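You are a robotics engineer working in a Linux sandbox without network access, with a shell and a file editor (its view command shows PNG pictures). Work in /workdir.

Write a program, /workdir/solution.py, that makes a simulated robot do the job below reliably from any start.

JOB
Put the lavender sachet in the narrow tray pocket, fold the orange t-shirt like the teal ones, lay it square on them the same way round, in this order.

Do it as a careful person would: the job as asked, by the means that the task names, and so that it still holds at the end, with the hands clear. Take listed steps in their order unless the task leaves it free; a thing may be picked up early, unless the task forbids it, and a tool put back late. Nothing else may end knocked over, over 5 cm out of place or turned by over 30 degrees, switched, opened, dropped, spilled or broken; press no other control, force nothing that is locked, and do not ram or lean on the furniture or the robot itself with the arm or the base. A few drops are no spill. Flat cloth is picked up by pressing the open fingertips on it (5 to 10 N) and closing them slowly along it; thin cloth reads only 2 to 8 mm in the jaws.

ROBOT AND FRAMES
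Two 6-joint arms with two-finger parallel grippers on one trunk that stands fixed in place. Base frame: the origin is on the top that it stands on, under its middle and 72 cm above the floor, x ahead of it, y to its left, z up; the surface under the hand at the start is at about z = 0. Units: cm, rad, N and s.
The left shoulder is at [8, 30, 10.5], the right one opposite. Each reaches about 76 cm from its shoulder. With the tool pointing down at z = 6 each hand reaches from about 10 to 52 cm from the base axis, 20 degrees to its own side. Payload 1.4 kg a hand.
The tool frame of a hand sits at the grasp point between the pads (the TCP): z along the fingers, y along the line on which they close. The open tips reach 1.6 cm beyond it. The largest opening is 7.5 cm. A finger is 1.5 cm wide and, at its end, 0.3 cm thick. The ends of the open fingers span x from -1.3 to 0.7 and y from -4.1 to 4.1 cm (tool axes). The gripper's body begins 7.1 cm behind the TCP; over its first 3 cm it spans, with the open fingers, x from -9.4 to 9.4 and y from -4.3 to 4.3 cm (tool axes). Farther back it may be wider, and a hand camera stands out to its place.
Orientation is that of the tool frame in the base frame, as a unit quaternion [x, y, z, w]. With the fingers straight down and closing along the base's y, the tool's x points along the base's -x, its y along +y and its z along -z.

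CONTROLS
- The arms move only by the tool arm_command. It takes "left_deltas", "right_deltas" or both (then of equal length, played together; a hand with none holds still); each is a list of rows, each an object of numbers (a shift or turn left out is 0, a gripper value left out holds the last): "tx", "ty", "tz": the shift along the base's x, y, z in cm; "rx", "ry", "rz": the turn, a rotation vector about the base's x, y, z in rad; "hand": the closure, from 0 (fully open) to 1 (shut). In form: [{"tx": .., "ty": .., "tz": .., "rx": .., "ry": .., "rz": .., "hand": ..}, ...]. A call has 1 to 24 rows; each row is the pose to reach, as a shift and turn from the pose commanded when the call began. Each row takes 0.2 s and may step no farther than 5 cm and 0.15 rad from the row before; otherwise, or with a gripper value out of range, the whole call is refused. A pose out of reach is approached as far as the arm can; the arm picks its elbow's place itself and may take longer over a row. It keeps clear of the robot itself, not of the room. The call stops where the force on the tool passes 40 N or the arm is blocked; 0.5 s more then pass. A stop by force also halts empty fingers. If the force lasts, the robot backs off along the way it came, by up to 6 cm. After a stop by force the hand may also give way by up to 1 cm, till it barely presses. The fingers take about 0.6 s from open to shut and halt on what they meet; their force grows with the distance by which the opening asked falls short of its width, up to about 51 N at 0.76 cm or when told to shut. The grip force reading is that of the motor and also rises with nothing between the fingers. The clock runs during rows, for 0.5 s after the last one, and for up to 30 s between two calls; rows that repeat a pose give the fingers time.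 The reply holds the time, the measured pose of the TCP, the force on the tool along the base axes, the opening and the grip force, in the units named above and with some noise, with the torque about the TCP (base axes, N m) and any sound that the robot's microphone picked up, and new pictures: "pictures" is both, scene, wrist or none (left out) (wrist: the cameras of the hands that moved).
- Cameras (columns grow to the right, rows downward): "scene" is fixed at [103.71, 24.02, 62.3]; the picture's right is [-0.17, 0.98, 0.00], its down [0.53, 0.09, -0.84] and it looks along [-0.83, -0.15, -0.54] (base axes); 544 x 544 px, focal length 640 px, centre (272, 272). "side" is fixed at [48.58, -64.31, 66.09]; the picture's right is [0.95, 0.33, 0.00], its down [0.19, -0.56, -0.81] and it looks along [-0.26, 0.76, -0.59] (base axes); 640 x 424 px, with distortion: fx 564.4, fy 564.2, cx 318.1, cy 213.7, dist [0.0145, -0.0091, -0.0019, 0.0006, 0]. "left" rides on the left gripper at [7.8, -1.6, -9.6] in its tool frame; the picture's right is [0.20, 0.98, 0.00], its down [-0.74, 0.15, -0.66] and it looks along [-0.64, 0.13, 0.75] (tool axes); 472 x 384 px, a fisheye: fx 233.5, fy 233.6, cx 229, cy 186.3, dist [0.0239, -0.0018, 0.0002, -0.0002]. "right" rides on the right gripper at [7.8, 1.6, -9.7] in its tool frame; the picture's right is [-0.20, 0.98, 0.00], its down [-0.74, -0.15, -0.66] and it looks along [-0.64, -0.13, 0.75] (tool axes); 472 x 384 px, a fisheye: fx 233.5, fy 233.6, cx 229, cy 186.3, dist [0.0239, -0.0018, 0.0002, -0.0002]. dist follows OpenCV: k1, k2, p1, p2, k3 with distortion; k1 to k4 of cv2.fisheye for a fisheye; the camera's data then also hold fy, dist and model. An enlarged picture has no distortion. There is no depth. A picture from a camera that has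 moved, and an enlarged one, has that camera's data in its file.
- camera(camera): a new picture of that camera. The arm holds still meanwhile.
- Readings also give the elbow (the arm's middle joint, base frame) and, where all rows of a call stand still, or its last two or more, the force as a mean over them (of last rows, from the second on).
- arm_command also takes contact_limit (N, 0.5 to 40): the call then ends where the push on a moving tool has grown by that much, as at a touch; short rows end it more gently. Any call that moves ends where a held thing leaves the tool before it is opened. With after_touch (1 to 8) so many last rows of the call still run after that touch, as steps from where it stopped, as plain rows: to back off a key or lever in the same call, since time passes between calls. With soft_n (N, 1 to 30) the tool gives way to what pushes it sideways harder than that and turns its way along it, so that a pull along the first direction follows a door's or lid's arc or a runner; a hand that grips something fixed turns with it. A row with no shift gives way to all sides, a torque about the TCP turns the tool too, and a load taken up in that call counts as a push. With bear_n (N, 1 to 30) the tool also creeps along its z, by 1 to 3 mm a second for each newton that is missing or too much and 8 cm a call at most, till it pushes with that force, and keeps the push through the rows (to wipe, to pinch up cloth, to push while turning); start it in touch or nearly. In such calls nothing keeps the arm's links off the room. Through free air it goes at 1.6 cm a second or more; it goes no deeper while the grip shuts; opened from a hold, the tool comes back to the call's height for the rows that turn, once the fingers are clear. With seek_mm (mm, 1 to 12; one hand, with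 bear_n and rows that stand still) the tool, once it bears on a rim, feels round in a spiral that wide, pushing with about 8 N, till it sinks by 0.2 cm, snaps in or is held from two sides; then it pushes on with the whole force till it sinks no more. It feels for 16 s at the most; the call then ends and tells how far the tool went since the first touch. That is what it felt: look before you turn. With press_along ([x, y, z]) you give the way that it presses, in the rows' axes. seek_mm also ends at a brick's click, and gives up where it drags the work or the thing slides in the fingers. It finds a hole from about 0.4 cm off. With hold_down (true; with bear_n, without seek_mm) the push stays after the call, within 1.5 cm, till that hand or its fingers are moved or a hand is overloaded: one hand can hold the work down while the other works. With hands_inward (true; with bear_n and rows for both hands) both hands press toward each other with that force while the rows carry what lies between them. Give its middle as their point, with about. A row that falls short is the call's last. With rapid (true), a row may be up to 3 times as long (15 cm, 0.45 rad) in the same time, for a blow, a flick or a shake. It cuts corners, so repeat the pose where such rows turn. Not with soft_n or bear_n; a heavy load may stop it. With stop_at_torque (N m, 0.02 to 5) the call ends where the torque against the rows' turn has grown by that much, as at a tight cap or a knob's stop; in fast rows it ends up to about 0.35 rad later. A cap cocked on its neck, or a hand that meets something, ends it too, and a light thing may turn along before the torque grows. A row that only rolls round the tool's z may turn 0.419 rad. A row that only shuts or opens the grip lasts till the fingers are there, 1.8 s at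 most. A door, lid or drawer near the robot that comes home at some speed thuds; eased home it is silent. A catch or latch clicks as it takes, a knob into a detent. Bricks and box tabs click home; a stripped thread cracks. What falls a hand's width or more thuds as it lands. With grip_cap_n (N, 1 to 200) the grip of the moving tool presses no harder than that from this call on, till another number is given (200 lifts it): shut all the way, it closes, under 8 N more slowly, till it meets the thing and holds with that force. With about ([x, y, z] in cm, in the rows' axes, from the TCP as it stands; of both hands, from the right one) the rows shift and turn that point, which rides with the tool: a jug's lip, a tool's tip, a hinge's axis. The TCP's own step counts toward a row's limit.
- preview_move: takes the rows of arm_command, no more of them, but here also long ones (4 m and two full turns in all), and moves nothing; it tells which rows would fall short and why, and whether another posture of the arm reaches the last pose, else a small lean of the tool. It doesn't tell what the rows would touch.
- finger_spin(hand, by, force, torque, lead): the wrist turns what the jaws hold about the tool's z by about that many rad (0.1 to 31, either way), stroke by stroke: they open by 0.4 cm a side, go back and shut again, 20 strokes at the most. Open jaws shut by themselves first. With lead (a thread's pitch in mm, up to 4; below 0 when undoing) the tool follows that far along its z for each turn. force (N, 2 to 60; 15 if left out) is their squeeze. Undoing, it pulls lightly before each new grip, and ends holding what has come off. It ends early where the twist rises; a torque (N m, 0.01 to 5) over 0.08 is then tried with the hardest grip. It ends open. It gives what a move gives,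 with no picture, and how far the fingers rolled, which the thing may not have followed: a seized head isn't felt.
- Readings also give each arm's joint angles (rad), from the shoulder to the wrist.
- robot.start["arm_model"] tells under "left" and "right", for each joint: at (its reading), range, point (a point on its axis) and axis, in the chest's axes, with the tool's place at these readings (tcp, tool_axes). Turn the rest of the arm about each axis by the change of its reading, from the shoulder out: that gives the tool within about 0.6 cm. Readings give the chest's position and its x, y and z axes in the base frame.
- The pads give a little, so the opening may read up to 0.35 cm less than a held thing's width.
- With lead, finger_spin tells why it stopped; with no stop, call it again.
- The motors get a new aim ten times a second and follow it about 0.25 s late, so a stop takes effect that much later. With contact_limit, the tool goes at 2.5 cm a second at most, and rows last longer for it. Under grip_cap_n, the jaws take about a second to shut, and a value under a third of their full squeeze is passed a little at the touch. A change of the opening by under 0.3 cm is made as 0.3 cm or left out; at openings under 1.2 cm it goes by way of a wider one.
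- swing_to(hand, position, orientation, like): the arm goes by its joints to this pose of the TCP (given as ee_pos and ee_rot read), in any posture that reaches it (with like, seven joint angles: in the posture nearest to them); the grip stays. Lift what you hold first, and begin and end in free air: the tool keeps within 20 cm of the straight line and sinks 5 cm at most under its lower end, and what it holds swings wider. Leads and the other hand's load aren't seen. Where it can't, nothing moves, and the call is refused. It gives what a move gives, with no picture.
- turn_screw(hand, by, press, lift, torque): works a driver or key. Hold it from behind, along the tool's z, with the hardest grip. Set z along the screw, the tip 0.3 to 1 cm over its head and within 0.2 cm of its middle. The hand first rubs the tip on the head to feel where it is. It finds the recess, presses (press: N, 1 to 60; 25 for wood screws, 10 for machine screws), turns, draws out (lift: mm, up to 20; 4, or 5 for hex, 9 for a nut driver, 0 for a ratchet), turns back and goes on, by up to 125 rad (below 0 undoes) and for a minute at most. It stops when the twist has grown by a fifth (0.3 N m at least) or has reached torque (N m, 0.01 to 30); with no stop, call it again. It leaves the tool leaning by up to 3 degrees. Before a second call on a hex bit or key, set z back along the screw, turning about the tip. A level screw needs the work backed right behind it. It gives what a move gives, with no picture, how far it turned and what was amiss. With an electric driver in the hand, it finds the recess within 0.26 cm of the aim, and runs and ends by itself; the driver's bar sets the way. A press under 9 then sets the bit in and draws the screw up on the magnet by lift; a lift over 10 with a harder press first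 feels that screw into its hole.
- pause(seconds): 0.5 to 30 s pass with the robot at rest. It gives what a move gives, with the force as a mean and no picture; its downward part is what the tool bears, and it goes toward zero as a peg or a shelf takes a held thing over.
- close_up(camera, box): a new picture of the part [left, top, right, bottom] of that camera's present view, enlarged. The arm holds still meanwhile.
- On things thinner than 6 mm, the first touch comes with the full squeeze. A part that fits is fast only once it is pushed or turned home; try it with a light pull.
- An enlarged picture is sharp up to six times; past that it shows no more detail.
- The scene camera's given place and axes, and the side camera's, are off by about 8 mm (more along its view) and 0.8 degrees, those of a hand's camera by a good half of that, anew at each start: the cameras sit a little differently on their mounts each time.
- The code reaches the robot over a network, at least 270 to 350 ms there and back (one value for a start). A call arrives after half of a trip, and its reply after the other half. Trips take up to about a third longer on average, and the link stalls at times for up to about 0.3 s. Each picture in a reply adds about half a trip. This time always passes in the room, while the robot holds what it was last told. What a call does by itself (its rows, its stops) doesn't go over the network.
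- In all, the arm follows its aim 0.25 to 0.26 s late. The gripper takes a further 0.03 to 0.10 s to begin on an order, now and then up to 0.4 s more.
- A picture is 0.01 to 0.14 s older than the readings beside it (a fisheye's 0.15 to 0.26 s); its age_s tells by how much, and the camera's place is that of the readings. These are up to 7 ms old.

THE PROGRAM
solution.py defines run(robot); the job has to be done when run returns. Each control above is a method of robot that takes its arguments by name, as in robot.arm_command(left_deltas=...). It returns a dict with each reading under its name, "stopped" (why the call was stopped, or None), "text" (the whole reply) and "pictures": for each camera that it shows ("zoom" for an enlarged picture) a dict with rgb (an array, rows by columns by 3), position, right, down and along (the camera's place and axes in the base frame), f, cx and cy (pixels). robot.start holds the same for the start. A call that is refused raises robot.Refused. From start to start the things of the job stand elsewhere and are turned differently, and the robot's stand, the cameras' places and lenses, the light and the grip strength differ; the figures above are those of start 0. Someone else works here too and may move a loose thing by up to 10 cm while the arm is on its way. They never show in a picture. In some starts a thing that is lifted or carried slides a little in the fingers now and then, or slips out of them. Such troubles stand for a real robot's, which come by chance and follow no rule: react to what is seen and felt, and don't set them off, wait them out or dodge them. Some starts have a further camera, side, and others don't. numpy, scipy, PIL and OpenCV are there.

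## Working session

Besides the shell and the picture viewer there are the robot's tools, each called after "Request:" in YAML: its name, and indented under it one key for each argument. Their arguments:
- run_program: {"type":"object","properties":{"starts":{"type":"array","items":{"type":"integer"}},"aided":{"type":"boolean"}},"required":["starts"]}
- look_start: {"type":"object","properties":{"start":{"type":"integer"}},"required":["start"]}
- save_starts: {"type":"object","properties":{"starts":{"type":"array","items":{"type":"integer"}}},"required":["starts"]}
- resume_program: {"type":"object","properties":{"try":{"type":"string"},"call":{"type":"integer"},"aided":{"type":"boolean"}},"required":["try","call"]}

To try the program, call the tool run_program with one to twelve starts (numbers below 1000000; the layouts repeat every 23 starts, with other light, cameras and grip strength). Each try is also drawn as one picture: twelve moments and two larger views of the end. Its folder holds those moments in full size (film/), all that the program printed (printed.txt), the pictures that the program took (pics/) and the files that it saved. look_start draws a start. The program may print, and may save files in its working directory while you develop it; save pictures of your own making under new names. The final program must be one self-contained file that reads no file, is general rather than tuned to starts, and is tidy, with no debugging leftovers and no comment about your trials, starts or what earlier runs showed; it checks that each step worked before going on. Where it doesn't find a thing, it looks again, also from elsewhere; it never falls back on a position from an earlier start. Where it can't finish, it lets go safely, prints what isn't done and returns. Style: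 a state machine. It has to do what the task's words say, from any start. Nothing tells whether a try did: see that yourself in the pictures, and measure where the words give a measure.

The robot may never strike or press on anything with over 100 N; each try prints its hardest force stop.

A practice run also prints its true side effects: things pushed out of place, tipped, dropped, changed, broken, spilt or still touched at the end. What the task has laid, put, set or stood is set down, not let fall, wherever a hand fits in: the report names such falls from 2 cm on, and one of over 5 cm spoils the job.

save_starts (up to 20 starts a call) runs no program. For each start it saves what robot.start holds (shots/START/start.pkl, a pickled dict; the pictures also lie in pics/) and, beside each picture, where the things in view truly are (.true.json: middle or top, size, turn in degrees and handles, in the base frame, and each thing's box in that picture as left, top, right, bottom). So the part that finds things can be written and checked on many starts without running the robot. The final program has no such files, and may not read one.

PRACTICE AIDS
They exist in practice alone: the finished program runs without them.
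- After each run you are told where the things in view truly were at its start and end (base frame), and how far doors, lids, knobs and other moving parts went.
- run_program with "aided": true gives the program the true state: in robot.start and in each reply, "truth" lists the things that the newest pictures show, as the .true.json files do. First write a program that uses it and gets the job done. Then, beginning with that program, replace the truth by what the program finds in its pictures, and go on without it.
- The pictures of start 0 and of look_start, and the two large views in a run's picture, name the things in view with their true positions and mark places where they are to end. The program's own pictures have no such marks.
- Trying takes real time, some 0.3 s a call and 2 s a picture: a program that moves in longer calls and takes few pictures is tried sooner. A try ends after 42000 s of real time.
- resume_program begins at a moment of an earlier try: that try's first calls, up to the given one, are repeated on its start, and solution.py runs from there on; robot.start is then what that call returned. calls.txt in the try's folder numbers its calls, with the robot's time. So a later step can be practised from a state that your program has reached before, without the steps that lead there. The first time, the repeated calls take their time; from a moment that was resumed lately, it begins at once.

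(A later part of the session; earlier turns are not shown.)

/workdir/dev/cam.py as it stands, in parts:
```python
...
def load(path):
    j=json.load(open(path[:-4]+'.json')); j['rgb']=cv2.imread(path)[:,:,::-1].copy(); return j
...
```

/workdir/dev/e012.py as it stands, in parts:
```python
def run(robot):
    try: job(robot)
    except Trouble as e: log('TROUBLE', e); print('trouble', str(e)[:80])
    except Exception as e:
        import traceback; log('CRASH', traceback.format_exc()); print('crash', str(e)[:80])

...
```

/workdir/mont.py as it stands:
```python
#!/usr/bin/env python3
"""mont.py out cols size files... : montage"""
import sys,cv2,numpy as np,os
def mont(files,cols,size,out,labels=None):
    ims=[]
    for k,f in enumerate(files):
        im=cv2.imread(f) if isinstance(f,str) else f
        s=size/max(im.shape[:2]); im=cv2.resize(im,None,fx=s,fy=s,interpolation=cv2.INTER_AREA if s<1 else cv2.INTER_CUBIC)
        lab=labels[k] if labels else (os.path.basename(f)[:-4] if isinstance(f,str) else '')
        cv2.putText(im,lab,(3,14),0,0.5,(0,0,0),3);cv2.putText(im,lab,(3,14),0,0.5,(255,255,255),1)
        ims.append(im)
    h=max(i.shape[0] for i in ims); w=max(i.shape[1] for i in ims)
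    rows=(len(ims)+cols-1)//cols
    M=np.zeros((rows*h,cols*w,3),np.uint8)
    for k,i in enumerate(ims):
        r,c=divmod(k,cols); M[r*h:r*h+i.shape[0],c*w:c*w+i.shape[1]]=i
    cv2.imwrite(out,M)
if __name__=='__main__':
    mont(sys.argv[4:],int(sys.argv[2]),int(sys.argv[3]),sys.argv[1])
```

View /tmp/a.png

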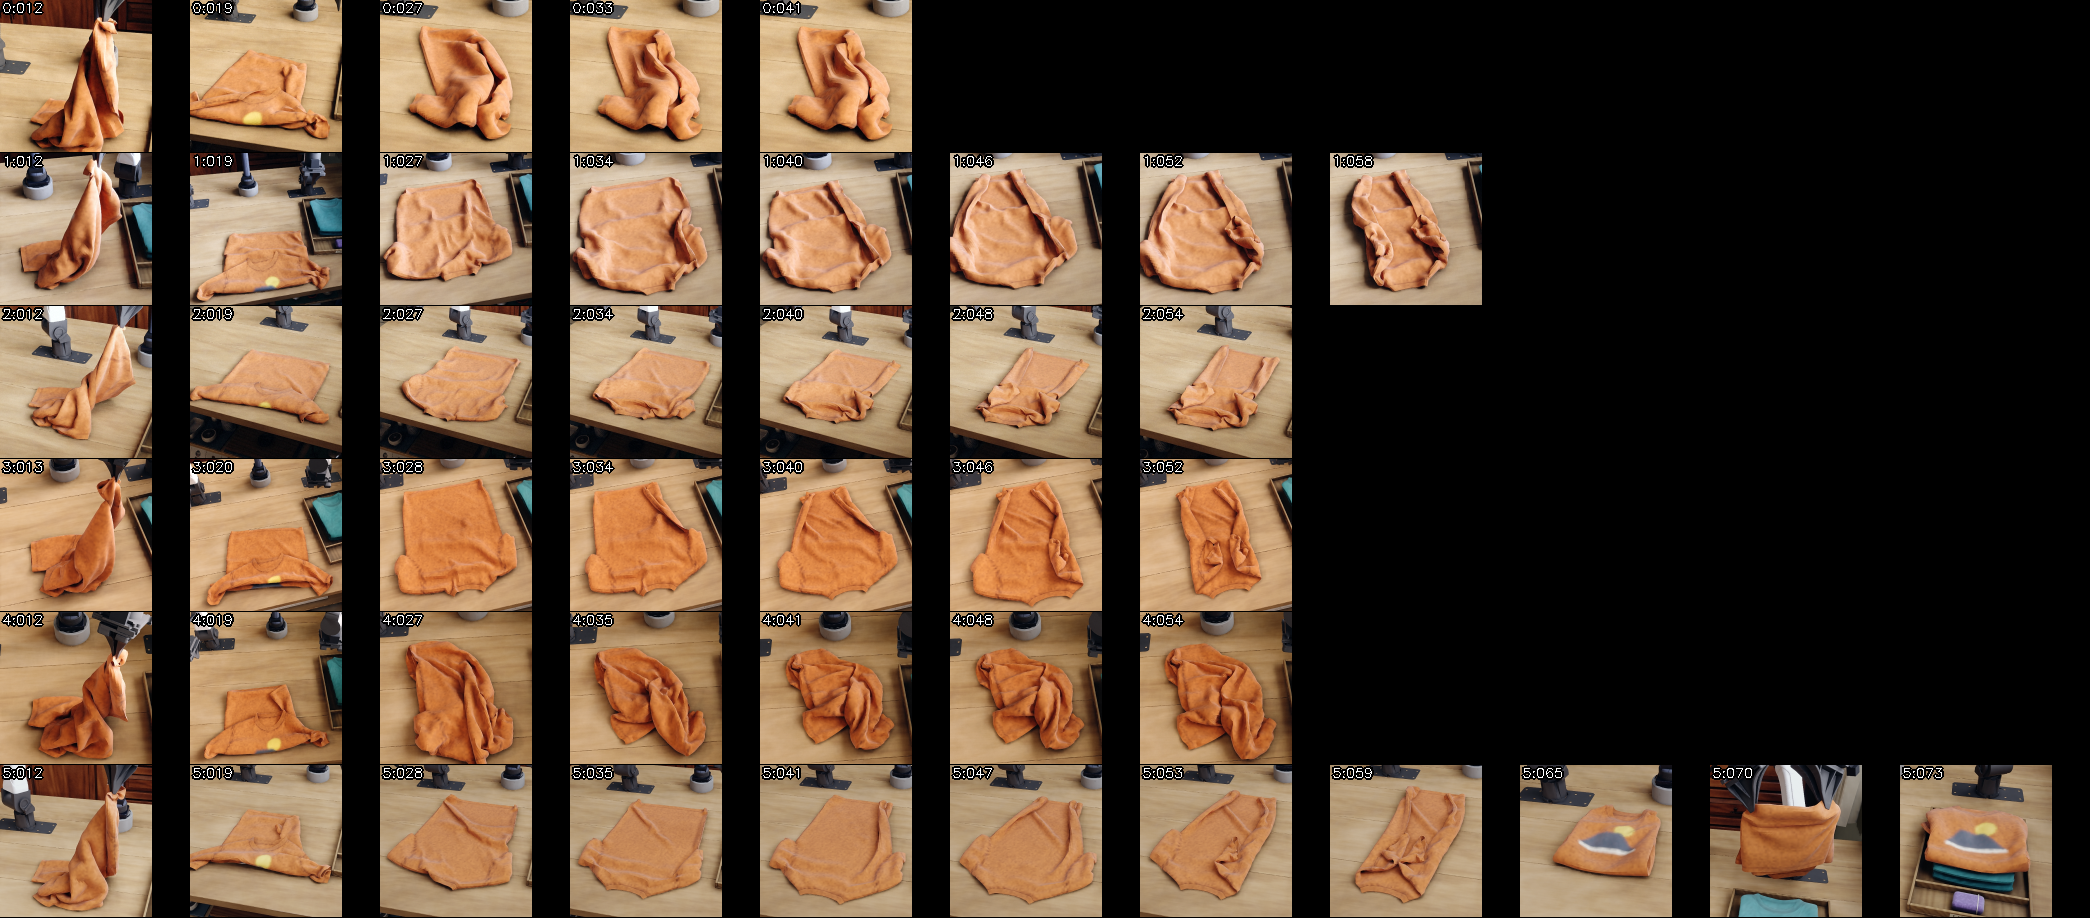

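View /tmp/b.png

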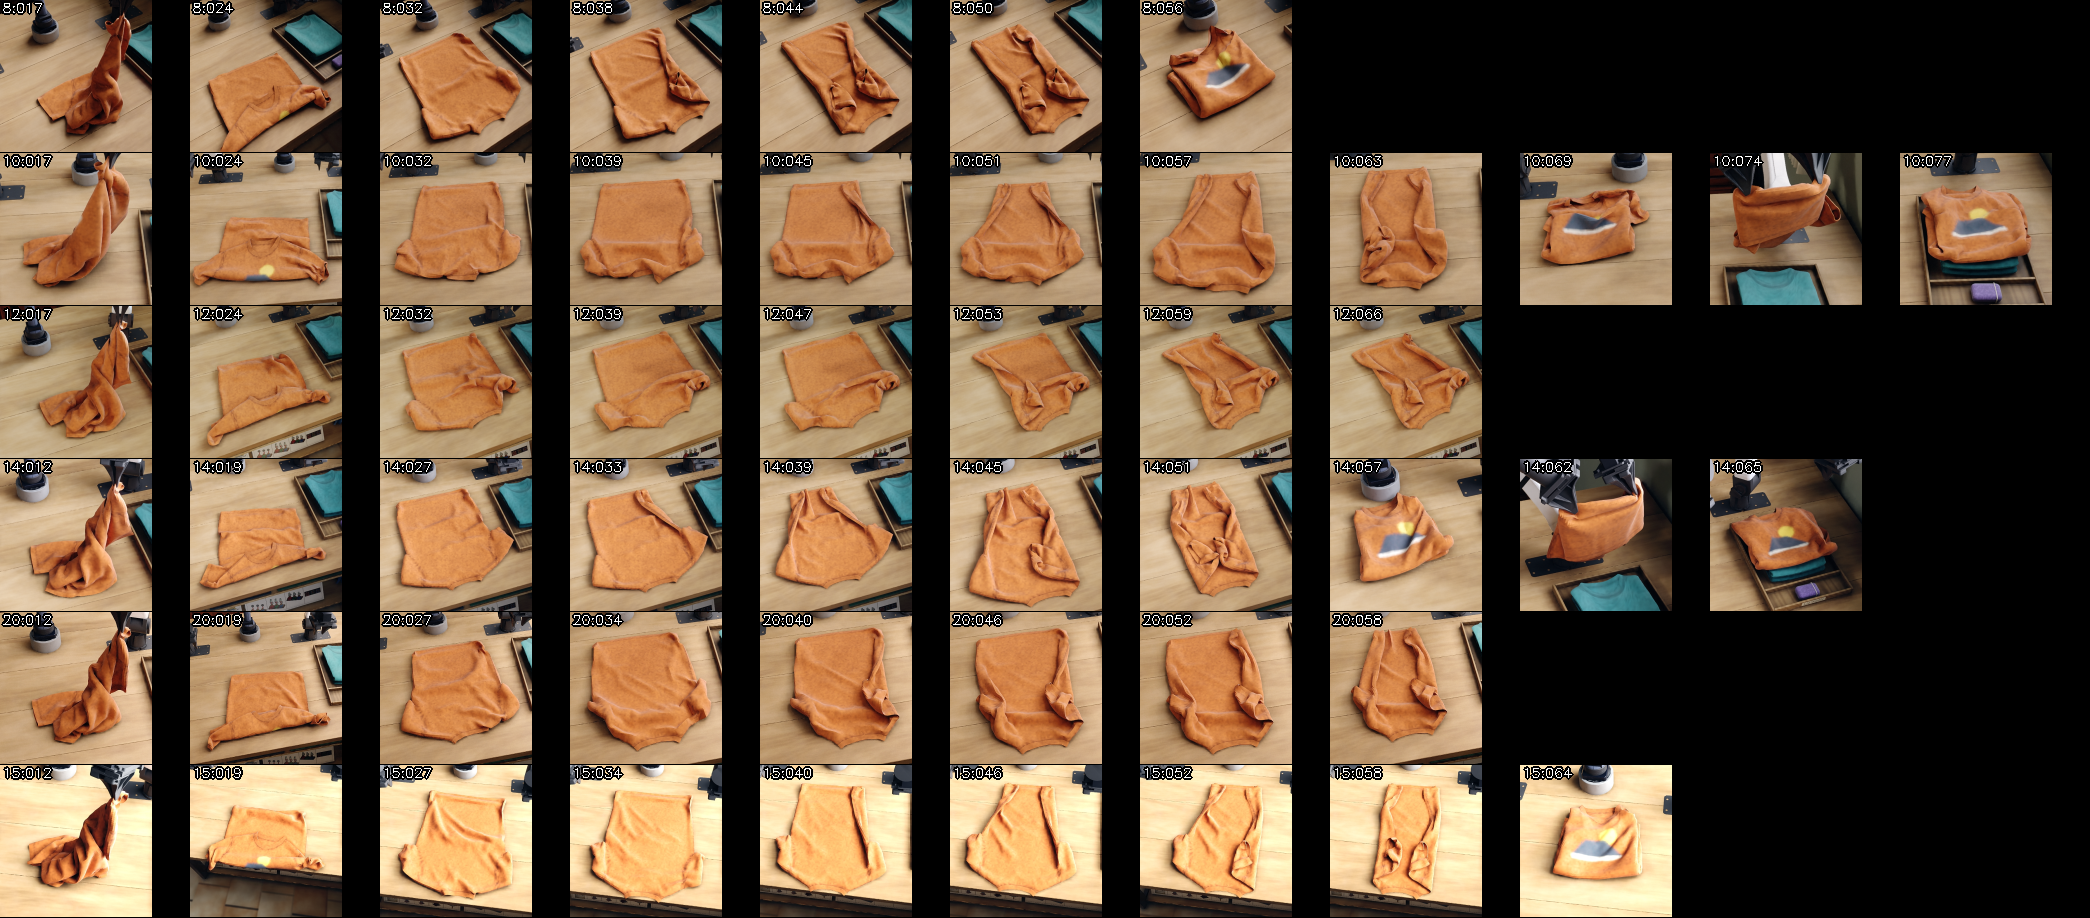

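View /workdir/runs/013_start5/film.png

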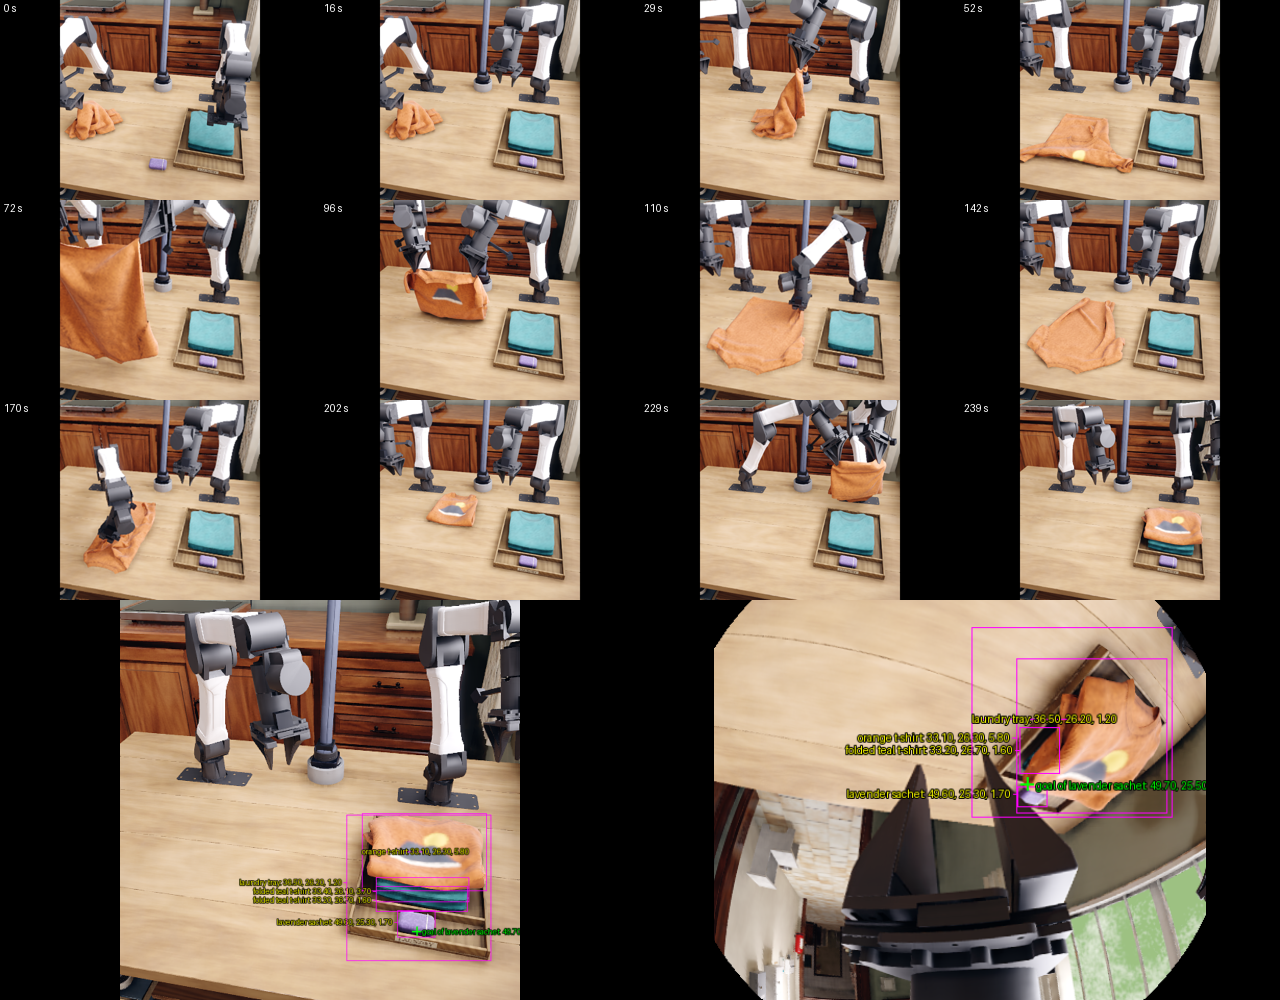

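```bash
cd /workdir && for s in 5 10 14; do echo == $s; grep -E "TRUTH (flat|relaid|half|end|sleeveright)" runs/013_start$s/log.txt | cut -c1-420; done; echo; grep -v TRUTH runs/013_start5/log.txt | cut -c1-200; ls runs/013_start5 runs/013_start5/film
```

```text
== 5
TRUTH flat 84.8 {"name": "orange t-shirt", "centre": [38.0, -9.9, 0.6], "corners": [[16.8, 4.9, 0.2], [17.3, -23.4, 0.1], [50.0, -29.8, 0.5], [52.3, 8.6, 0.6]], "top_z": 3.8, "own_corners": [[17.6, -20.8, 0.3], [17.0, 4.5, 1.3], [48.4, 5.1, 0.1], [48.7, -25.7, 0.1]], "lies_open": 0.83, "neck": [56.8, -10.5, 1.2]}
TRUTH relaid 103.5 {"name": "orange t-shirt", "centre": [39.1, -9.8, 0.6], "corners": [[17.0, 5.4, 0.2], [17.5, -22.5, 1.2], [51.7, -28.3, 0.8], [51.2, 8.4, 0.5]], "top_z": 3.2, "own_corners": [[17.9, -22.3, 0.2], [17.2, 5.0, 1.3], [47.2, 5.4, 0.1], [47.0, -25.7, 0.1]], "lies_open": 0.87, "neck": [58.2, -10.2, 0.2]}
TRUTH sleeveright 174.0 {"name": "orange t-shirt", "centre": [38.1, -9.8, 0.8], "corners": [[16.8, -0.5, 0.4], [16.4, -19.8, 1.7], [56.6, -18.7, 0.6], [57.3, -2.2, 1.1]], "top_z": 3.9, "own_corners": [[16.4, -19.8, 1.7], [19.2, -5.8, 2.6], [47.7, -5.6, 2.4], [47.5, -15.3, 2.1]], "lies_open": 0.54, "neck": [57.7, -10.8, 0.2]}
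TRUTH half 202.4 {"name": "orange t-shirt", "centre": [23.6, -9.0, 1.3], "corners": [[9.4, -3.8, 1.3], [11.8, -17.4, 0.4], [32.6, -19.7, 1.1], [33.8, 1.4, 1.2]], "top_z": 4.0, "own_corners": [[18.1, -19.4, 0.8], [19.2, -4.7, 1.1], [23.3, -7.5, 0.5], [21.3, -11.5, 0.5]], "lies_open": 0.32, "neck": [10.5, -8.7, 0.2]}
TRUTH end 237.8 {"name": "orange t-shirt", "centre": [33.1, 26.3, 5.8], "corners": [[22.9, 37.4, 3.5], [23.8, 14.2, 3.1], [42.5, 15.9, 6.1], [42.4, 36.6, 6.3]], "top_z": 8.8, "own_corners": [[27.2, 14.1, 3.2], [28.2, 33.5, 6.2], [27.3, 28.0, 5.3], [27.8, 23.9, 5.2]], "lies_open": 0.34, "neck": [21.2, 26.5, 3.3]}
== 10
TRUTH flat 97.5 {"name": "orange t-shirt", "centre": [38.0, -10.4, 0.7], "corners": [[17.1, -25.2, 0.7], [51.5, -29.1, 1.3], [51.7, 6.8, 1.2], [17.7, 4.1, 1.1]], "top_z": 3.1, "own_corners": [[17.1, -25.2, 0.7], [18.2, 4.5, 0.2], [46.7, 5.9, 0.1], [48.7, -26.7, 0.9]], "lies_open": 0.85, "neck": [56.4, -9.9, 0.4]}
TRUTH relaid 117.2 {"name": "orange t-shirt", "centre": [38.7, -10.3, 0.8], "corners": [[18.5, 4.5, 0.2], [17.4, -25.9, 0.8], [52.0, -26.2, 1.7], [50.4, 7.5, 1.6]], "top_z": 3.5, "own_corners": [[17.4, -25.9, 0.8], [18.5, 4.5, 0.2], [48.5, 3.3, 0.8], [48.4, -23.6, 0.6]], "lies_open": 0.81, "neck": [54.4, -8.9, 0.2]}
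TRUTH sleeveright 176.0 {"name": "orange t-shirt", "centre": [37.9, -9.8, 1.3], "corners": [[16.7, -2.0, 0.3], [17.1, -20.0, 1.3], [54.3, -18.1, 0.8], [52.9, 1.2, 1.9]], "top_z": 6.2, "own_corners": [[18.3, -15.5, 1.8], [19.7, -7.7, 1.4], [44.9, 0.9, 1.7], [46.7, -15.6, 3.1]], "lies_open": 0.53, "neck": [55.9, -9.3, 0.2]}
TRUTH half 197.0 {"name": "orange t-shirt", "centre": [21.8, -10.2, 1.5], "corners": [[11.3, 1.2, 1.9], [13.0, -21.1, 1.9], [32.2, -20.5, 2.9], [30.9, -0.5, 1.5]], "top_z": 4.7, "own_corners": [[18.6, -15.6, 0.9], [20.0, -7.5, 1.0], [17.8, 3.8, 1.1], [21.9, -20.8, 2.1]], "lies_open": 0.33, "neck": [12.7, -11.6, 0.4]}
TRUTH end 228.7 {"name": "orange t-shirt", "centre": [33.1, 26.2, 5.6], "corners": [[22.3, 15.4, 4.9], [42.7, 14.9, 6.8], [42.9, 35.2, 5.8], [23.6, 38.8, 4.0]], "top_z": 9.0, "own_corners": [[28.7, 18.2, 5.6], [31.8, 30.4, 6.0], [32.1, 38.8, 0.4], [27.5, 15.3, 4.6]], "lies_open": 0.38, "neck": [19.3, 25.3, 2.9]}
== 14
TRUTH flat 83.5 {"name": "orange t-shirt", "centre": [35.5, 1.3, 0.5], "corners": [[14.6, 15.0, 0.8], [14.8, -14.7, 0.2], [49.4, -18.0, 0.5], [44.1, 23.7, 1.4]], "top_z": 2.7, "own_corners": [[14.8, -14.7, 0.2], [15.1, 14.4, 0.1], [43.8, 21.7, 0.9], [46.0, -15.5, 0.1]], "lies_open": 0.89, "neck": [54.8, 2.4, 0.2]}
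TRUTH sleeveright 138.3 {"name": "orange t-shirt", "centre": [34.9, 0.9, 0.9], "corners": [[13.3, 7.9, 1.2], [13.7, -7.5, 0.2], [53.6, -6.1, 0.2], [53.1, 10.3, 1.0]], "top_z": 4.0, "own_corners": [[14.7, -3.0, 1.7], [16.6, 3.9, 2.5], [44.3, 2.4, 2.1], [43.2, -2.8, 2.8]], "lies_open": 0.53, "neck": [54.0, 1.8, 0.2]}
TRUTH half 170.2 {"name": "orange t-shirt", "centre": [19.6, 0.2, 1.5], "corners": [[7.4, 7.1, 1.7], [7.8, -8.0, 2.0], [29.8, -10.3, 2.3], [26.7, 11.8, 3.3]], "top_z": 5.6, "own_corners": [[15.0, -3.7, 1.0], [16.3, 4.0, 0.9], [15.4, -0.5, 0.6], [20.3, -1.3, 0.5]], "lies_open": 0.31, "neck": [6.3, -0.9, 0.2]}
TRUTH end 200.3 {"name": "orange t-shirt", "centre": [27.9, 35.9, 5.5], "corners": [[17.9, 48.4, 2.7], [17.7, 23.1, 4.7], [37.1, 24.1, 7.0], [36.1, 48.7, 4.9]], "top_z": 8.8, "own_corners": [[22.0, 30.0, 5.6], [24.9, 50.7, 0.2], [19.8, 42.0, 4.8], [25.6, 31.7, 5.3]], "lies_open": 0.39, "neck": [16.1, 34.5, 2.4]}

variant relay 12 first hem half collar grab fold
[3.1 real 10] n12 gap24.2 l cmd[53.4  8.   8.5] at[53.2  8.4  8.9] Fz-4.8 w7.49 
[5.3 real 5] n5 gap24.3 l cmd[53.4  8.   0.6] at[53.4  8.2  1. ] Fz4.6 w7.49 
[8.5 real 9] n1 gap24.5 l cmd[53.4  8.   0.6] at[53.5  8.2  1. ] Fz0.9 w4.19 
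[11.9 real 14] n13 gap24.2 l cmd[49.7 25.5  1.3] at[49.8 25.5  1.9] Fz3.5 w4.16 
[16.4 real 13] n15 gap33.4 l cmd[27.  14.7 19. ] at[27.4 14.4 18.9] Fz3.8 w4.86 
[18.4 real 5] n5 gap35.1 r cmd[ 25.  -42.3  19. ] at[ 25.3 -42.4  19. ] Fz4.1 w7.49 
pinch left [ 32.7 -15.3] closing -66 got 100 z [ 0.52  0.09 -0.85]
[20.7 real 7] n7 gap11.0 l cmd[ 32.7 -15.3  11.5] at[ 32.6 -14.9  11.8] Fz-5.1 w3.97 
[25.5 real 116] n14 gap10.6 l cmd[ 32.7 -15.3  -0.9] at[ 33.3 -16.3   1. ] Fz3.1 w0.32 
[28.8 real 105] n12 gap10.6 l cmd[33.   5.7 28.5] at[33.1  5.2 27.9] Fz-4.1 w0.29 
pinch right [ 24.2 -15.2] closing 55 got 55 z [ 0.  0. -1.]
[31.7 real 64] n7 gap15.0 r cmd[ 24.2 -15.2   7. ] at[ 24.3 -15.2   7.4] Fz1.5 w4.0 
[35.9 real 133] n13 gap15.7 r cmd[ 24.2 -15.2  -0.9] at[ 25.  -14.2   0.3] Fz9.4 w0.29 
[39.3 real 113] n13 gap15.7 l cmd[24.  11.2 38.5] at[24.2 10.9 38. ] Fz2.0 w0.29 r cmd[ 24.  -29.8  38.5] at[ 23.9 -29.7  37.9] Fz-2.9 w0.29 
[43.0 real 140] n13 gap28.5 l cmd[55.  11.2  2. ] at[54.4 11.1  2.3] Fz-3.4 w0.29 r cmd[ 55.  -29.8   2. ] at[ 54.8 -29.8   2.3] Fz-4.7 w0.29 
[52.0 real 214] n14 gap29.5 l cmd[27.  14.7 19. ] at[27.4 14.8 19. ] Fz3.0 w2.78 r cmd[ 27.  -33.3  19. ] at[ 27.6 -33.1  18.8] Fz2.6 w2.82 
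pinch left [37.  -8.3] closing -91 got 89 z [ 0.16 -0.   -0.99]
pinch right [ 30.7 -20.6] closing 36 got -149 z [-0.24  0.39 -0.89]
[57.1 real 12] n16 gap3.7 l cmd[37.  -8.3  7. ] at[37.1 -8.2  7.4] Fz-4.1 w3.97 r cmd[ 30.7 -20.6   7. ] at[ 30.7 -20.8   7. ] Fz-2.7 w4.0 
[66.5 real 238] n13 gap2.8 l cmd[37.  -8.3 -0.9] at[37.2 -8.2  0.6] Fz5.2 w0.19 r cmd[ 30.7 -20.6  -0.9] at[ 31.9 -20.    0.5] Fz8.6 w0.22 
[72.2 real 135] n24 gap3.5 l cmd[54.   3.9 45. ] at[53.6  4.  45. ] Fz-7.0 w0.19 r cmd[ 54.  -22.6  45. ] at[ 53.7 -22.3  44.7] Fz2.4 w0.19 
[76.3 real 89] n16 gap8.4 l cmd[17.9  3.9  1.4] at[18.2  4.   1.4] Fz0.7 w0.19 r cmd[ 17.9 -22.6   1.4] at[ 18.3 -22.4   1.5] Fz1.4 w0.19 
[84.8 real 164] n11 gap8.4 l cmd[27.  14.7 19. ] at[27.  14.7 18.4] Fz-3.5 w2.78 r cmd[ 27.  -33.3  19. ] at[ 27.  -33.1  18.9] Fz-4.7 w2.78 
pinch left [52.5  1.4] closing -161 got 19 z [ 0.15 -0.44 -0.89]
pinch right [ 51.2 -21.8] closing 154 got 154 z [ 0.1   0.21 -0.97]
[88.4 real 7] n9 gap10.3 l cmd[52.5  1.4  7. ] at[52.3  1.2  7.5] Fz-3.7 w3.36 r cmd[ 51.2 -21.8   7. ] at[ 51.2 -22.    7.3] Fz-2.4 w3.39 
[93.2 real 71] n13 gap10.1 l cmd[52.5  1.4 -0.9] at[52.9  0.8  0.5] Fz4.9 w0.22 r cmd[ 51.2 -21.8  -0.9] at[ 51.5 -21.9   0.4] Fz6.1 w0.32 
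[96.2 real 65] n11 gap10.4 l cmd[33.6  2.8 25. ] at[33.5  2.6 24.9] Fz5.4 w0.22 r cmd[ 32.2 -20.9  25. ] at[ 32.3 -20.8  24.4] Fz-2.5 w0.32 
[99.5 real 88] n11 gap10.7 l cmd[53.   1.6  1.3] at[52.9  1.4  1.7] Fz-2.5 w0.22 r cmd[ 51.6 -22.1   1.3] at[ 51.3 -22.1   1.7] Fz-1.9 w0.32 
[103.5 real 75] n16 gap10.7 l cmd[27.  14.7 19. ] at[27.3 14.2 19. ] Fz3.7 w2.78 r cmd[ 27.  -33.3  19. ] at[ 27.5 -33.1  18.9] Fz4.4 w2.82 
hem corner left 13.6
pinch left [20.7  4. ] closing -92 got 88 z [ 0.  0. -1.]
[106.2 real 6] n4 gap22.1 l cmd[20.7  4.   7. ] at[21.   4.   7.4] Fz2.0 w3.07 
[110.1 real 104] n13 gap22.6 l cmd[20.7  4.  -0.9] at[20.8  3.8  0.2] Fz7.8 w0.26 
[112.1 real 87] n6 gap11.1 l cmd[20.4 -3.   1.2] at[20.6 -3.2  1.5] Fz-0.3 w0.26 
[115.6 real 92] n13 gap9.0 l cmd[27.  14.7 19. ] at[27.  14.7 18.4] Fz-0.3 w2.78 
hem corner right 14.1
pinch right [ 19.8 -21.9] closing 88 got 88 z [ 0.  0. -1.]
[118.0 real 5] n4 gap25.7 r cmd[ 19.8 -21.9   7. ] at[ 20.2 -22.2   7.1] Fz2.3 w3.1 
[136.3 real 474] n13 gap26.3 r cmd[ 19.8 -21.9  -0.9] at[ 20.1 -21.4   0.3] Fz12.5 w0.58 
[138.5 real 65] n6 gap10.6 r cmd[ 20.1 -14.6   1.2] at[ 20.1 -14.5   1.3] Fz0.2 w0.26 
[141.9 real 54] n13 gap5.9 r cmd[ 27.  -33.3  19. ] at[ 27.2 -33.4  18.9] Fz-4.1 w2.78 
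sleeve left tip 15.1 edge 18.4
pinch left [45.4  7.7] closing -92 got 88 z [ 0.  0. -1.]
[144.7 real 6] n5 gap34.0 l cmd[45.4  7.7  7. ] at[45.1  7.3  7.1] Fz-1.4 w3.49 
[153.6 real 168] n13 gap33.7 l cmd[45.4  7.7 -0.9] at[45.3  7.1  0.4] Fz4.2 w0.35 
[156.7 real 80] n11 gap17.8 l cmd[44.8 -6.6  1.7] at[44.7 -6.3  2.2] Fz-0.1 w0.35 
[160.3 real 46] n14 gap14.7 l cmd[27.  14.7 19. ] at[27.4 14.6 19. ] Fz3.7 w2.82 
sleeve right tip 15.8 edge 19.1
pinch right [ 44.  -27.8] closing 88 got 88 z [ 0.  0. -1.]
[163.0 real 6] n5 gap32.7 r cmd[ 44.  -27.8   7. ] at[ 43.7 -28.2   7.1] Fz-2.7 w3.62 
[167.2 real 75] n13 gap33.8 r cmd[ 44.  -27.8  -0.9] at[ 44.3 -27.7   0.3] Fz5.9 w0.29 
[170.3 real 87] n11 gap15.0 r cmd[ 44.6 -11.9   1.7] at[ 44.6 -12.    2. ] Fz-0.7 w0.29 
[174.0 real 62] n14 gap9.6 r cmd[ 27.  -33.3  19. ] at[ 27.5 -33.1  19.1] Fz0.4 w2.75 
pinch left [54.9 -3.1] closing -159 got 21 z [ 0.21 -0.56 -0.8 ]
pinch right [ 54.3 -18.3] closing 155 got 155 z [ 0.22  0.48 -0.85]
[178.0 real 10] n9 gap7.7 l cmd[54.9 -3.1  7. ] at[54.8 -3.2  7.5] Fz0.5 w4.93 r cmd[ 54.3 -18.3   7. ] at[ 54.3 -18.6   7.2] Fz-2.7 w4.74 
[192.2 real 281] n13 gap7.4 l cmd[54.9 -3.1 -0.9] at[55.4 -4.   0.8] Fz3.6 w0.29 r cmd[ 54.3 -18.3  -0.9] at[ 54.8 -17.8   0.9] Fz4.4 w0.38 
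[197.6 real 105] n20 gap5.6 l cmd[16.4 -1.6  3. ] at[16.6 -2.1  3.8] Fz3.4 w0.29 r cmd[ 15.8 -16.8   3. ] at[ 16.1 -16.5   3.4] Fz3.1 w0.38 
[202.4 real 58] n20 gap8.2 l cmd[27.  14.7 19. ] at[26.9 14.7 18.9] Fz-0.1 w2.82 r cmd[ 27.  -33.3  19. ] at[ 26.9 -33.   18.8] Fz-0.7 w2.85 
packet lateral [  4.5  -9.  -10.5  10.7] along [-8.3 -5.4 15.5 15.9]
pinch left [32.2 -1.8] closing -159 got 21 z [ 0.19 -0.5  -0.85]
pinch right [ 31.6 -16.6] closing 155 got 155 z [ 0.22  0.48 -0.85]
[206.6 real 10] n9 gap6.1 l cmd[32.2 -1.8  8. ] at[32.3 -1.6  8.4] Fz1.7 w5.44 r cmd[ 31.6 -16.6   8. ] at[ 31.8 -16.9   8.2] Fz0.9 w5.44 
[221.0 real 323] n12 gap6.1 l cmd[32.2 -1.8 -0.9] at[32.9 -3.1  0.9] Fz5.1 w0.86 r cmd[ 31.6 -16.6  -0.9] at[ 32.8 -15.1   1.3] Fz11.3 w0.67 
[227.2 real 139] n24 gap4.5 l cmd[21.7 33.9 26.3] at[21.6 33.4 26.5] Fz3.1 w0.8 r cmd[21.1 19.1 26.3] at[20.9 18.9 26.5] Fz-5.7 w0.67 
[228.7 real 38] n3 gap4.5 l cmd[21.7 33.9 26.3] at[21.6 33.5 26.5] Fz3.5 w0.8 r cmd[21.1 19.1 26.3] at[20.9 18.9 26.5] Fz-6.1 w0.67 
[233.5 real 105] n16 gap3.6 l cmd[41.4 33.2  7.2] at[40.8 33.2  7.3] Fz-2.1 w0.8 r cmd[40.8 18.4  7.2] at[40.4 18.9  8.2] Fz3.5 w0.67 
[237.8 real 60] n16 gap5.3 l cmd[24.  40.1 22. ] at[24.1 39.9 21.5] Fz-4.5 w3.49 r cmd[30.  -3.9 20. ] at[30.1 -3.3 19.8] Fz3.3 w3.49 
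PILE [{"name": "folded teal t-shirt", "centre": [33.4, 26.1, 3.7], "size": [18.9, 22.9, 2.1], "yaw": 88.0, "tilt": 0, "foot_top_z": [2.7, 4.8]}, {"name": "folded teal t-shirt", "centre": [33.2, 26.7, 
runs/013_start5:
calls.txt
film
film.png
log.txt
pics
printed.txt
solution.py

runs/013_start5/film:
00_0s.png
01_16s.png
02_29s.png
03_52s.png
04_72s.png
05_96s.png
06_110s.png
07_142s.png
08_170s.png
09_202s.png
10_229s.png
11_239s.png
```

```bash
cd /workdir
python mont.py /tmp/a.png 4 480 runs/013_start5/pics/0{35,41,47,53,59,65,70,73}_zoom.png runs/013_start14/pics/0{27,39,51,57}_zoom.png; ls runs/013_start5/pics | tr '\n' ' ' | sed 's/[0-9]*_[a-z]*\.json //g; s/[0-9]*_[a-z]*\.true\.json //g'
```

```text
000_left.png 000_right.png 000_scene.png 000_side.png 001_left.png 001_scene.png 006_scene.png 008_left.png 011_scene.png 012_zoom.png 013_right.png 016_scene.png 018_left.png 018_right.png 018_scene.png 019_zoom.png 020_left.png 020_right.png 027_left.png 027_right.png 027_scene.png 028_zoom.png 029_left.png 029_right.png 032_scene.png 034_left.png 034_right.png 034_scene.png 035_zoom.png 036_left.png 040_left.png 040_scene.png 041_zoom.png 042_right.png 046_right.png 046_scene.png 047_zoom.png 048_left.png 052_left.png 052_scene.png 053_zoom.png 054_right.png 058_right.png 058_scene.png 059_zoom.png 060_left.png 060_right.png 064_left.png 064_right.png 064_scene.png 065_zoom.png 066_left.png 066_right.png 067_left.png 067_right.png 067_scene.png 069_scene.png 070_zoom.png 071_scene.png 072_left.png 072_right.png 072_scene.png 073_zoom.png 
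```

View /tmp/a.png

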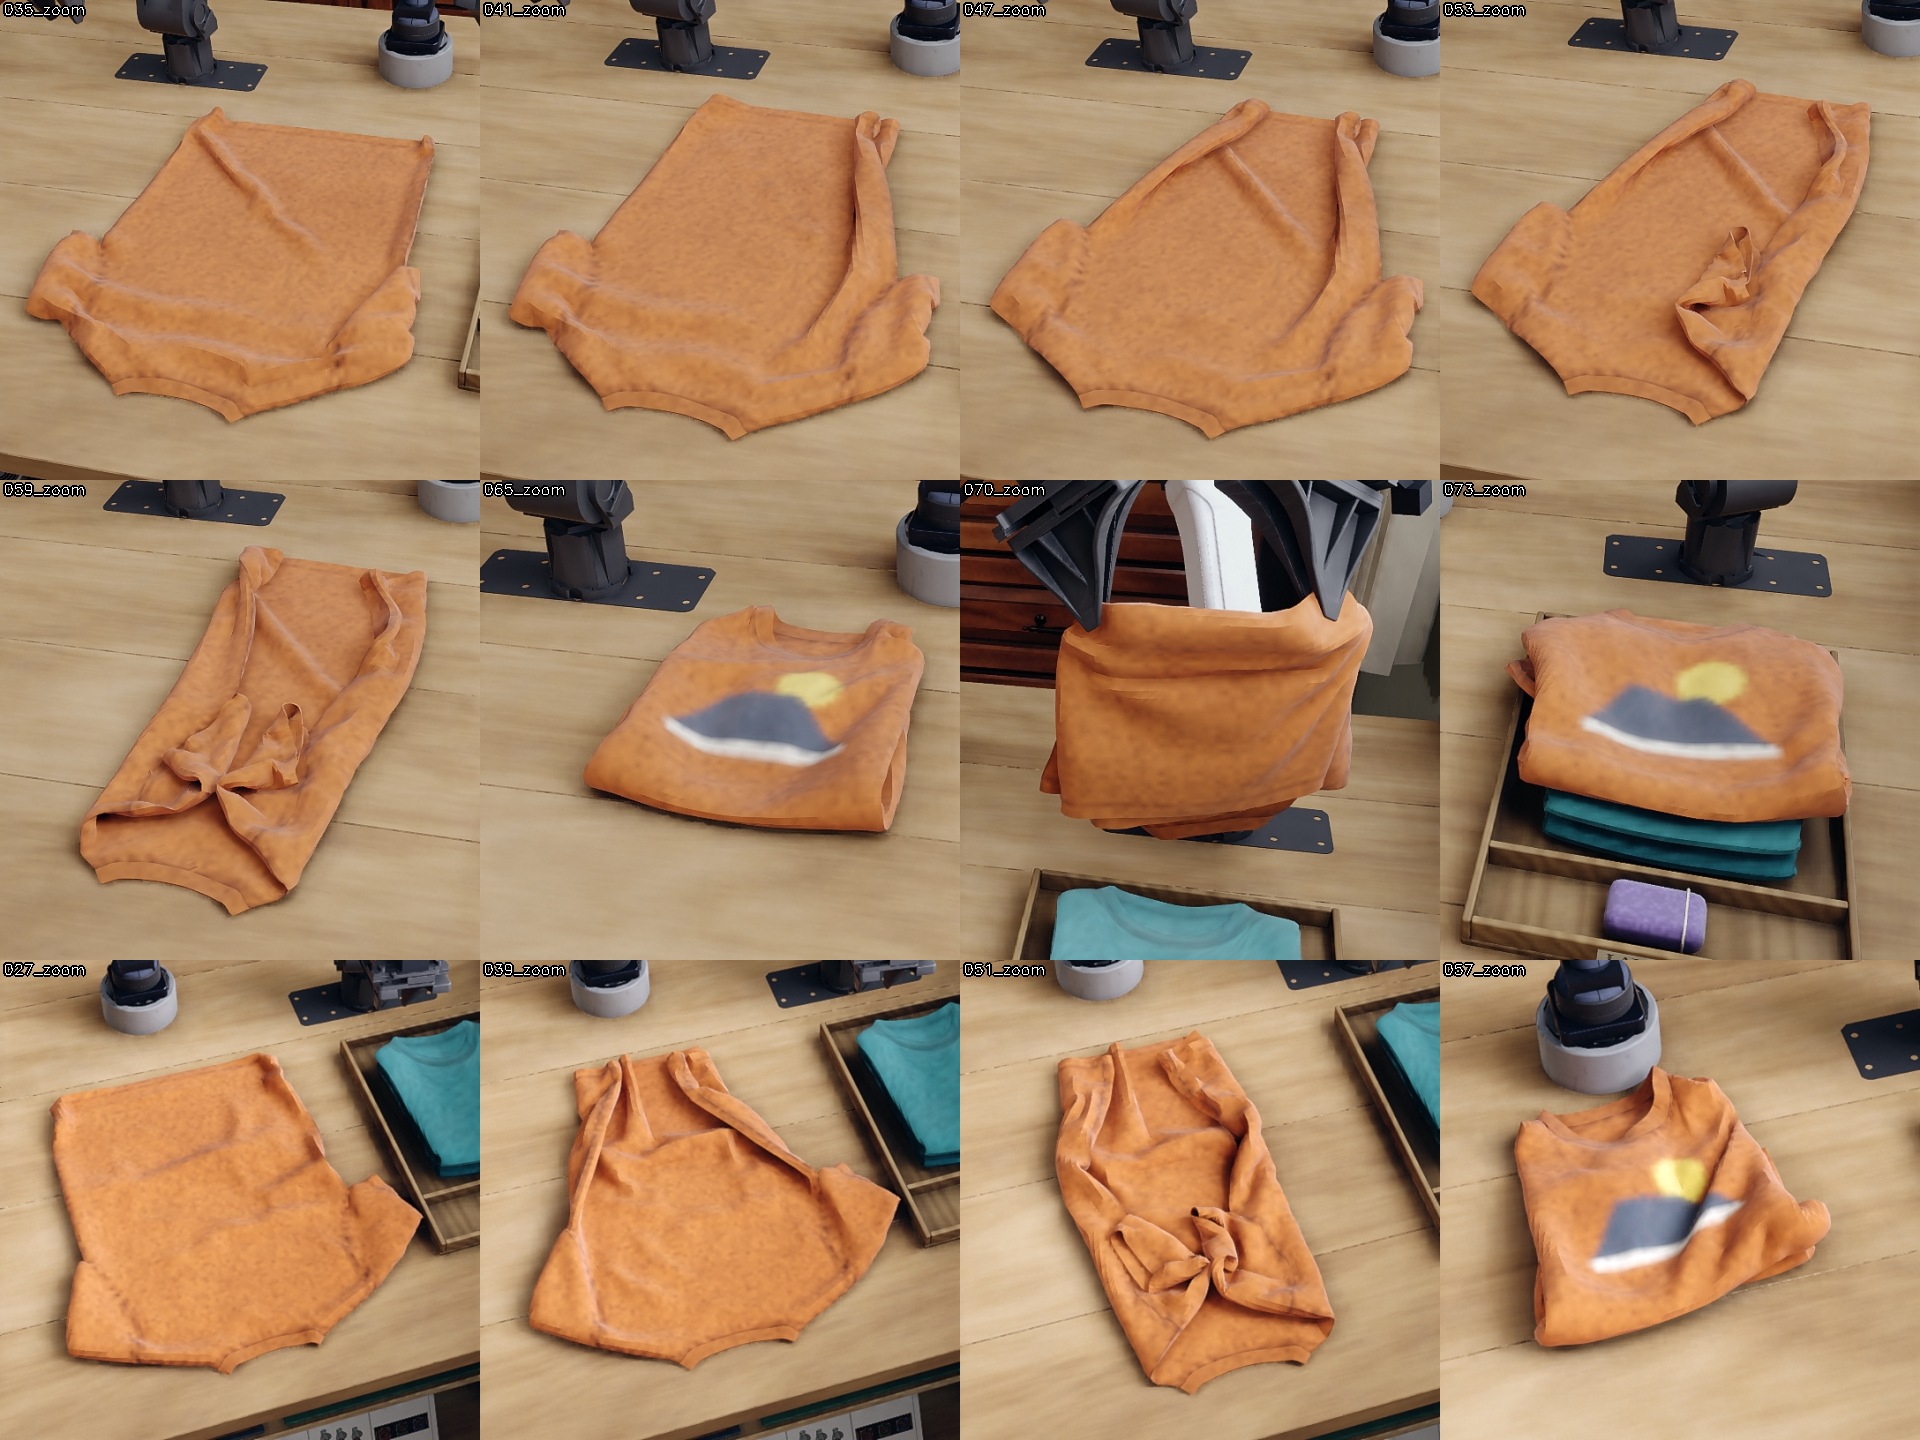

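```bash
cd /workdir && python - <<'E'
import glob,subprocess
fs=[]
for n in [0,4,5,12,3,15]:
    z=sorted(glob.glob(f'runs/013_start{n}/pics/*_zoom.png')); k=int(z[1].split('/')[-1][:3])
    fs+= [f'runs/013_start{n}/pics/{k-3:03d}_scene.png', z[1]]
subprocess.run(['python','mont.py','/tmp/a.png','4','460']+fs)
import json
for n in range(23):
    T=json.load(open(f'shots/{n}/pics/000_scene.true.json'))['things']
    t=[x for x in T if x['name']=='laundry tray'][0]; print(n,t['centre'][:2],t['yaw'],end=' | ')
E
for s in 0 1 2 3 4 5 8 10 12 14 20 15; do grep -E "TRUTH (hang|spread)" runs/013_start$s/log.txt | python -c "
import sys,json
print($s,end=' ')
for l in sys.stdin:
    t=json.loads(l[l.index('{'):]); print(l.split()[1],t['own_corners'][:2],t['neck'],end=' ')
print()"; done
```

```text
0 [34.1, 30.0] 91.0 | 1 [31.4, 35.8] 84.0 | 2 [34.3, 20.9] 92.0 | 3 [33.5, 30.3] 94.0 | 4 [33.6, 30.4] 91.0 | 5 [36.5, 26.2] 87.0 | 6 [33.1, 30.2] 89.0 | 7 [34.3, 20.9] 89.0 | 8 [33.4, 30.1] 92.0 | 9 [34.0, 19.0] 90.0 | 10 [36.6, 25.2] 87.0 | 11 [32.7, 29.7] 89.0 | 12 [31.9, 40.8] 90.0 | 13 [29.0, 39.0] 90.0 | 14 [31.9, 35.7] 91.0 | 15 [28.8, 45.1] 89.0 | 16 [39.0, 24.0] 90.0 | 17 [31.9, 39.8] 87.0 | 18 [29.5, 25.4] 94.0 | 19 [33.8, 41.1] 92.0 | 20 [32.1, 40.2] 87.0 | 21 [34.0, 19.0] 90.0 | 22 [32.0, 20.7] 95.0 | 0 hang [[26.5, -13.6, 7.0], [25.7, 0.0, 16.1]] [20.5, -3.8, 29.5] spread [[27.2, -13.3, 0.2], [35.4, 0.2, 1.3]] [46.4, -3.2, 2.7] 
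1 hang [[25.8, -9.9, 10.1], [23.3, 19.6, 13.9]] [22.8, 1.8, 27.9] spread [[30.9, -8.4, 0.5], [34.1, 19.0, 0.4]] [45.1, 2.4, 1.0] 
2 hang [[25.1, -32.9, 9.0], [23.3, -3.3, 6.7]] [23.8, -14.9, 27.3] spread [[29.0, -31.7, 0.4], [28.1, -2.6, 0.5]] [45.7, -14.4, 0.6] 
3 hang [[25.1, -16.5, 7.0], [23.4, 13.3, 10.3]] [20.5, -3.6, 26.4] spread [[28.0, -16.3, 0.9], [32.5, 12.9, 0.2]] [43.4, -3.1, 0.8] 
4 hang [[24.0, -19.4, 10.9], [24.9, -4.9, 17.6]] [22.0, -3.2, 26.7] spread [[32.2, -19.5, 0.2], [34.9, -3.7, 1.9]] [42.7, -3.2, 1.5] 
5 hang [[25.9, -19.9, 7.1], [24.6, -12.6, 20.4]] [22.9, -8.0, 25.4] spread [[29.0, -21.0, 0.2], [36.4, -6.7, 2.3]] [43.3, -8.1, 1.0] 
8 hang [[25.0, -18.4, 6.8], [21.1, 10.7, 9.2]] [24.8, -4.8, 25.4] spread [[27.3, -17.5, 0.2], [29.7, 11.4, 0.3]] [43.8, -4.4, 1.3] 
10 hang [[26.0, -21.8, 10.1], [23.6, 7.6, 13.5]] [21.5, -9.0, 26.6] spread [[32.3, -22.5, 0.3], [34.5, 7.9, 0.2]] [43.6, -8.8, 1.0] 
12 hang [[24.2, -9.1, 6.0], [20.2, 16.4, 11.1]] [22.7, 4.5, 26.9] spread [[27.3, -9.6, 0.2], [30.6, 16.3, 0.9]] [45.1, 3.9, 0.6] 
14 hang [[22.1, -10.4, 4.6], [24.2, 17.6, 11.0]] [21.6, 1.0, 29.0] spread [[24.9, -10.6, 0.2], [31.4, 17.8, 0.2]] [46.3, 0.1, 1.5] 
20 hang [[22.7, -10.7, 7.5], [24.7, 19.4, 9.3]] [23.0, 3.4, 28.1] spread [[27.0, -8.8, 0.5], [30.0, 19.5, 0.2]] [46.2, 3.2, 0.7] 
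15 hang [[24.2, -14.6, 13.6], [22.7, 14.9, 12.1]] [23.2, 3.1, 28.0] spread [[33.1, -14.8, 0.1], [32.6, 15.5, 0.2]] [44.7, 2.8, 0.6] 
```

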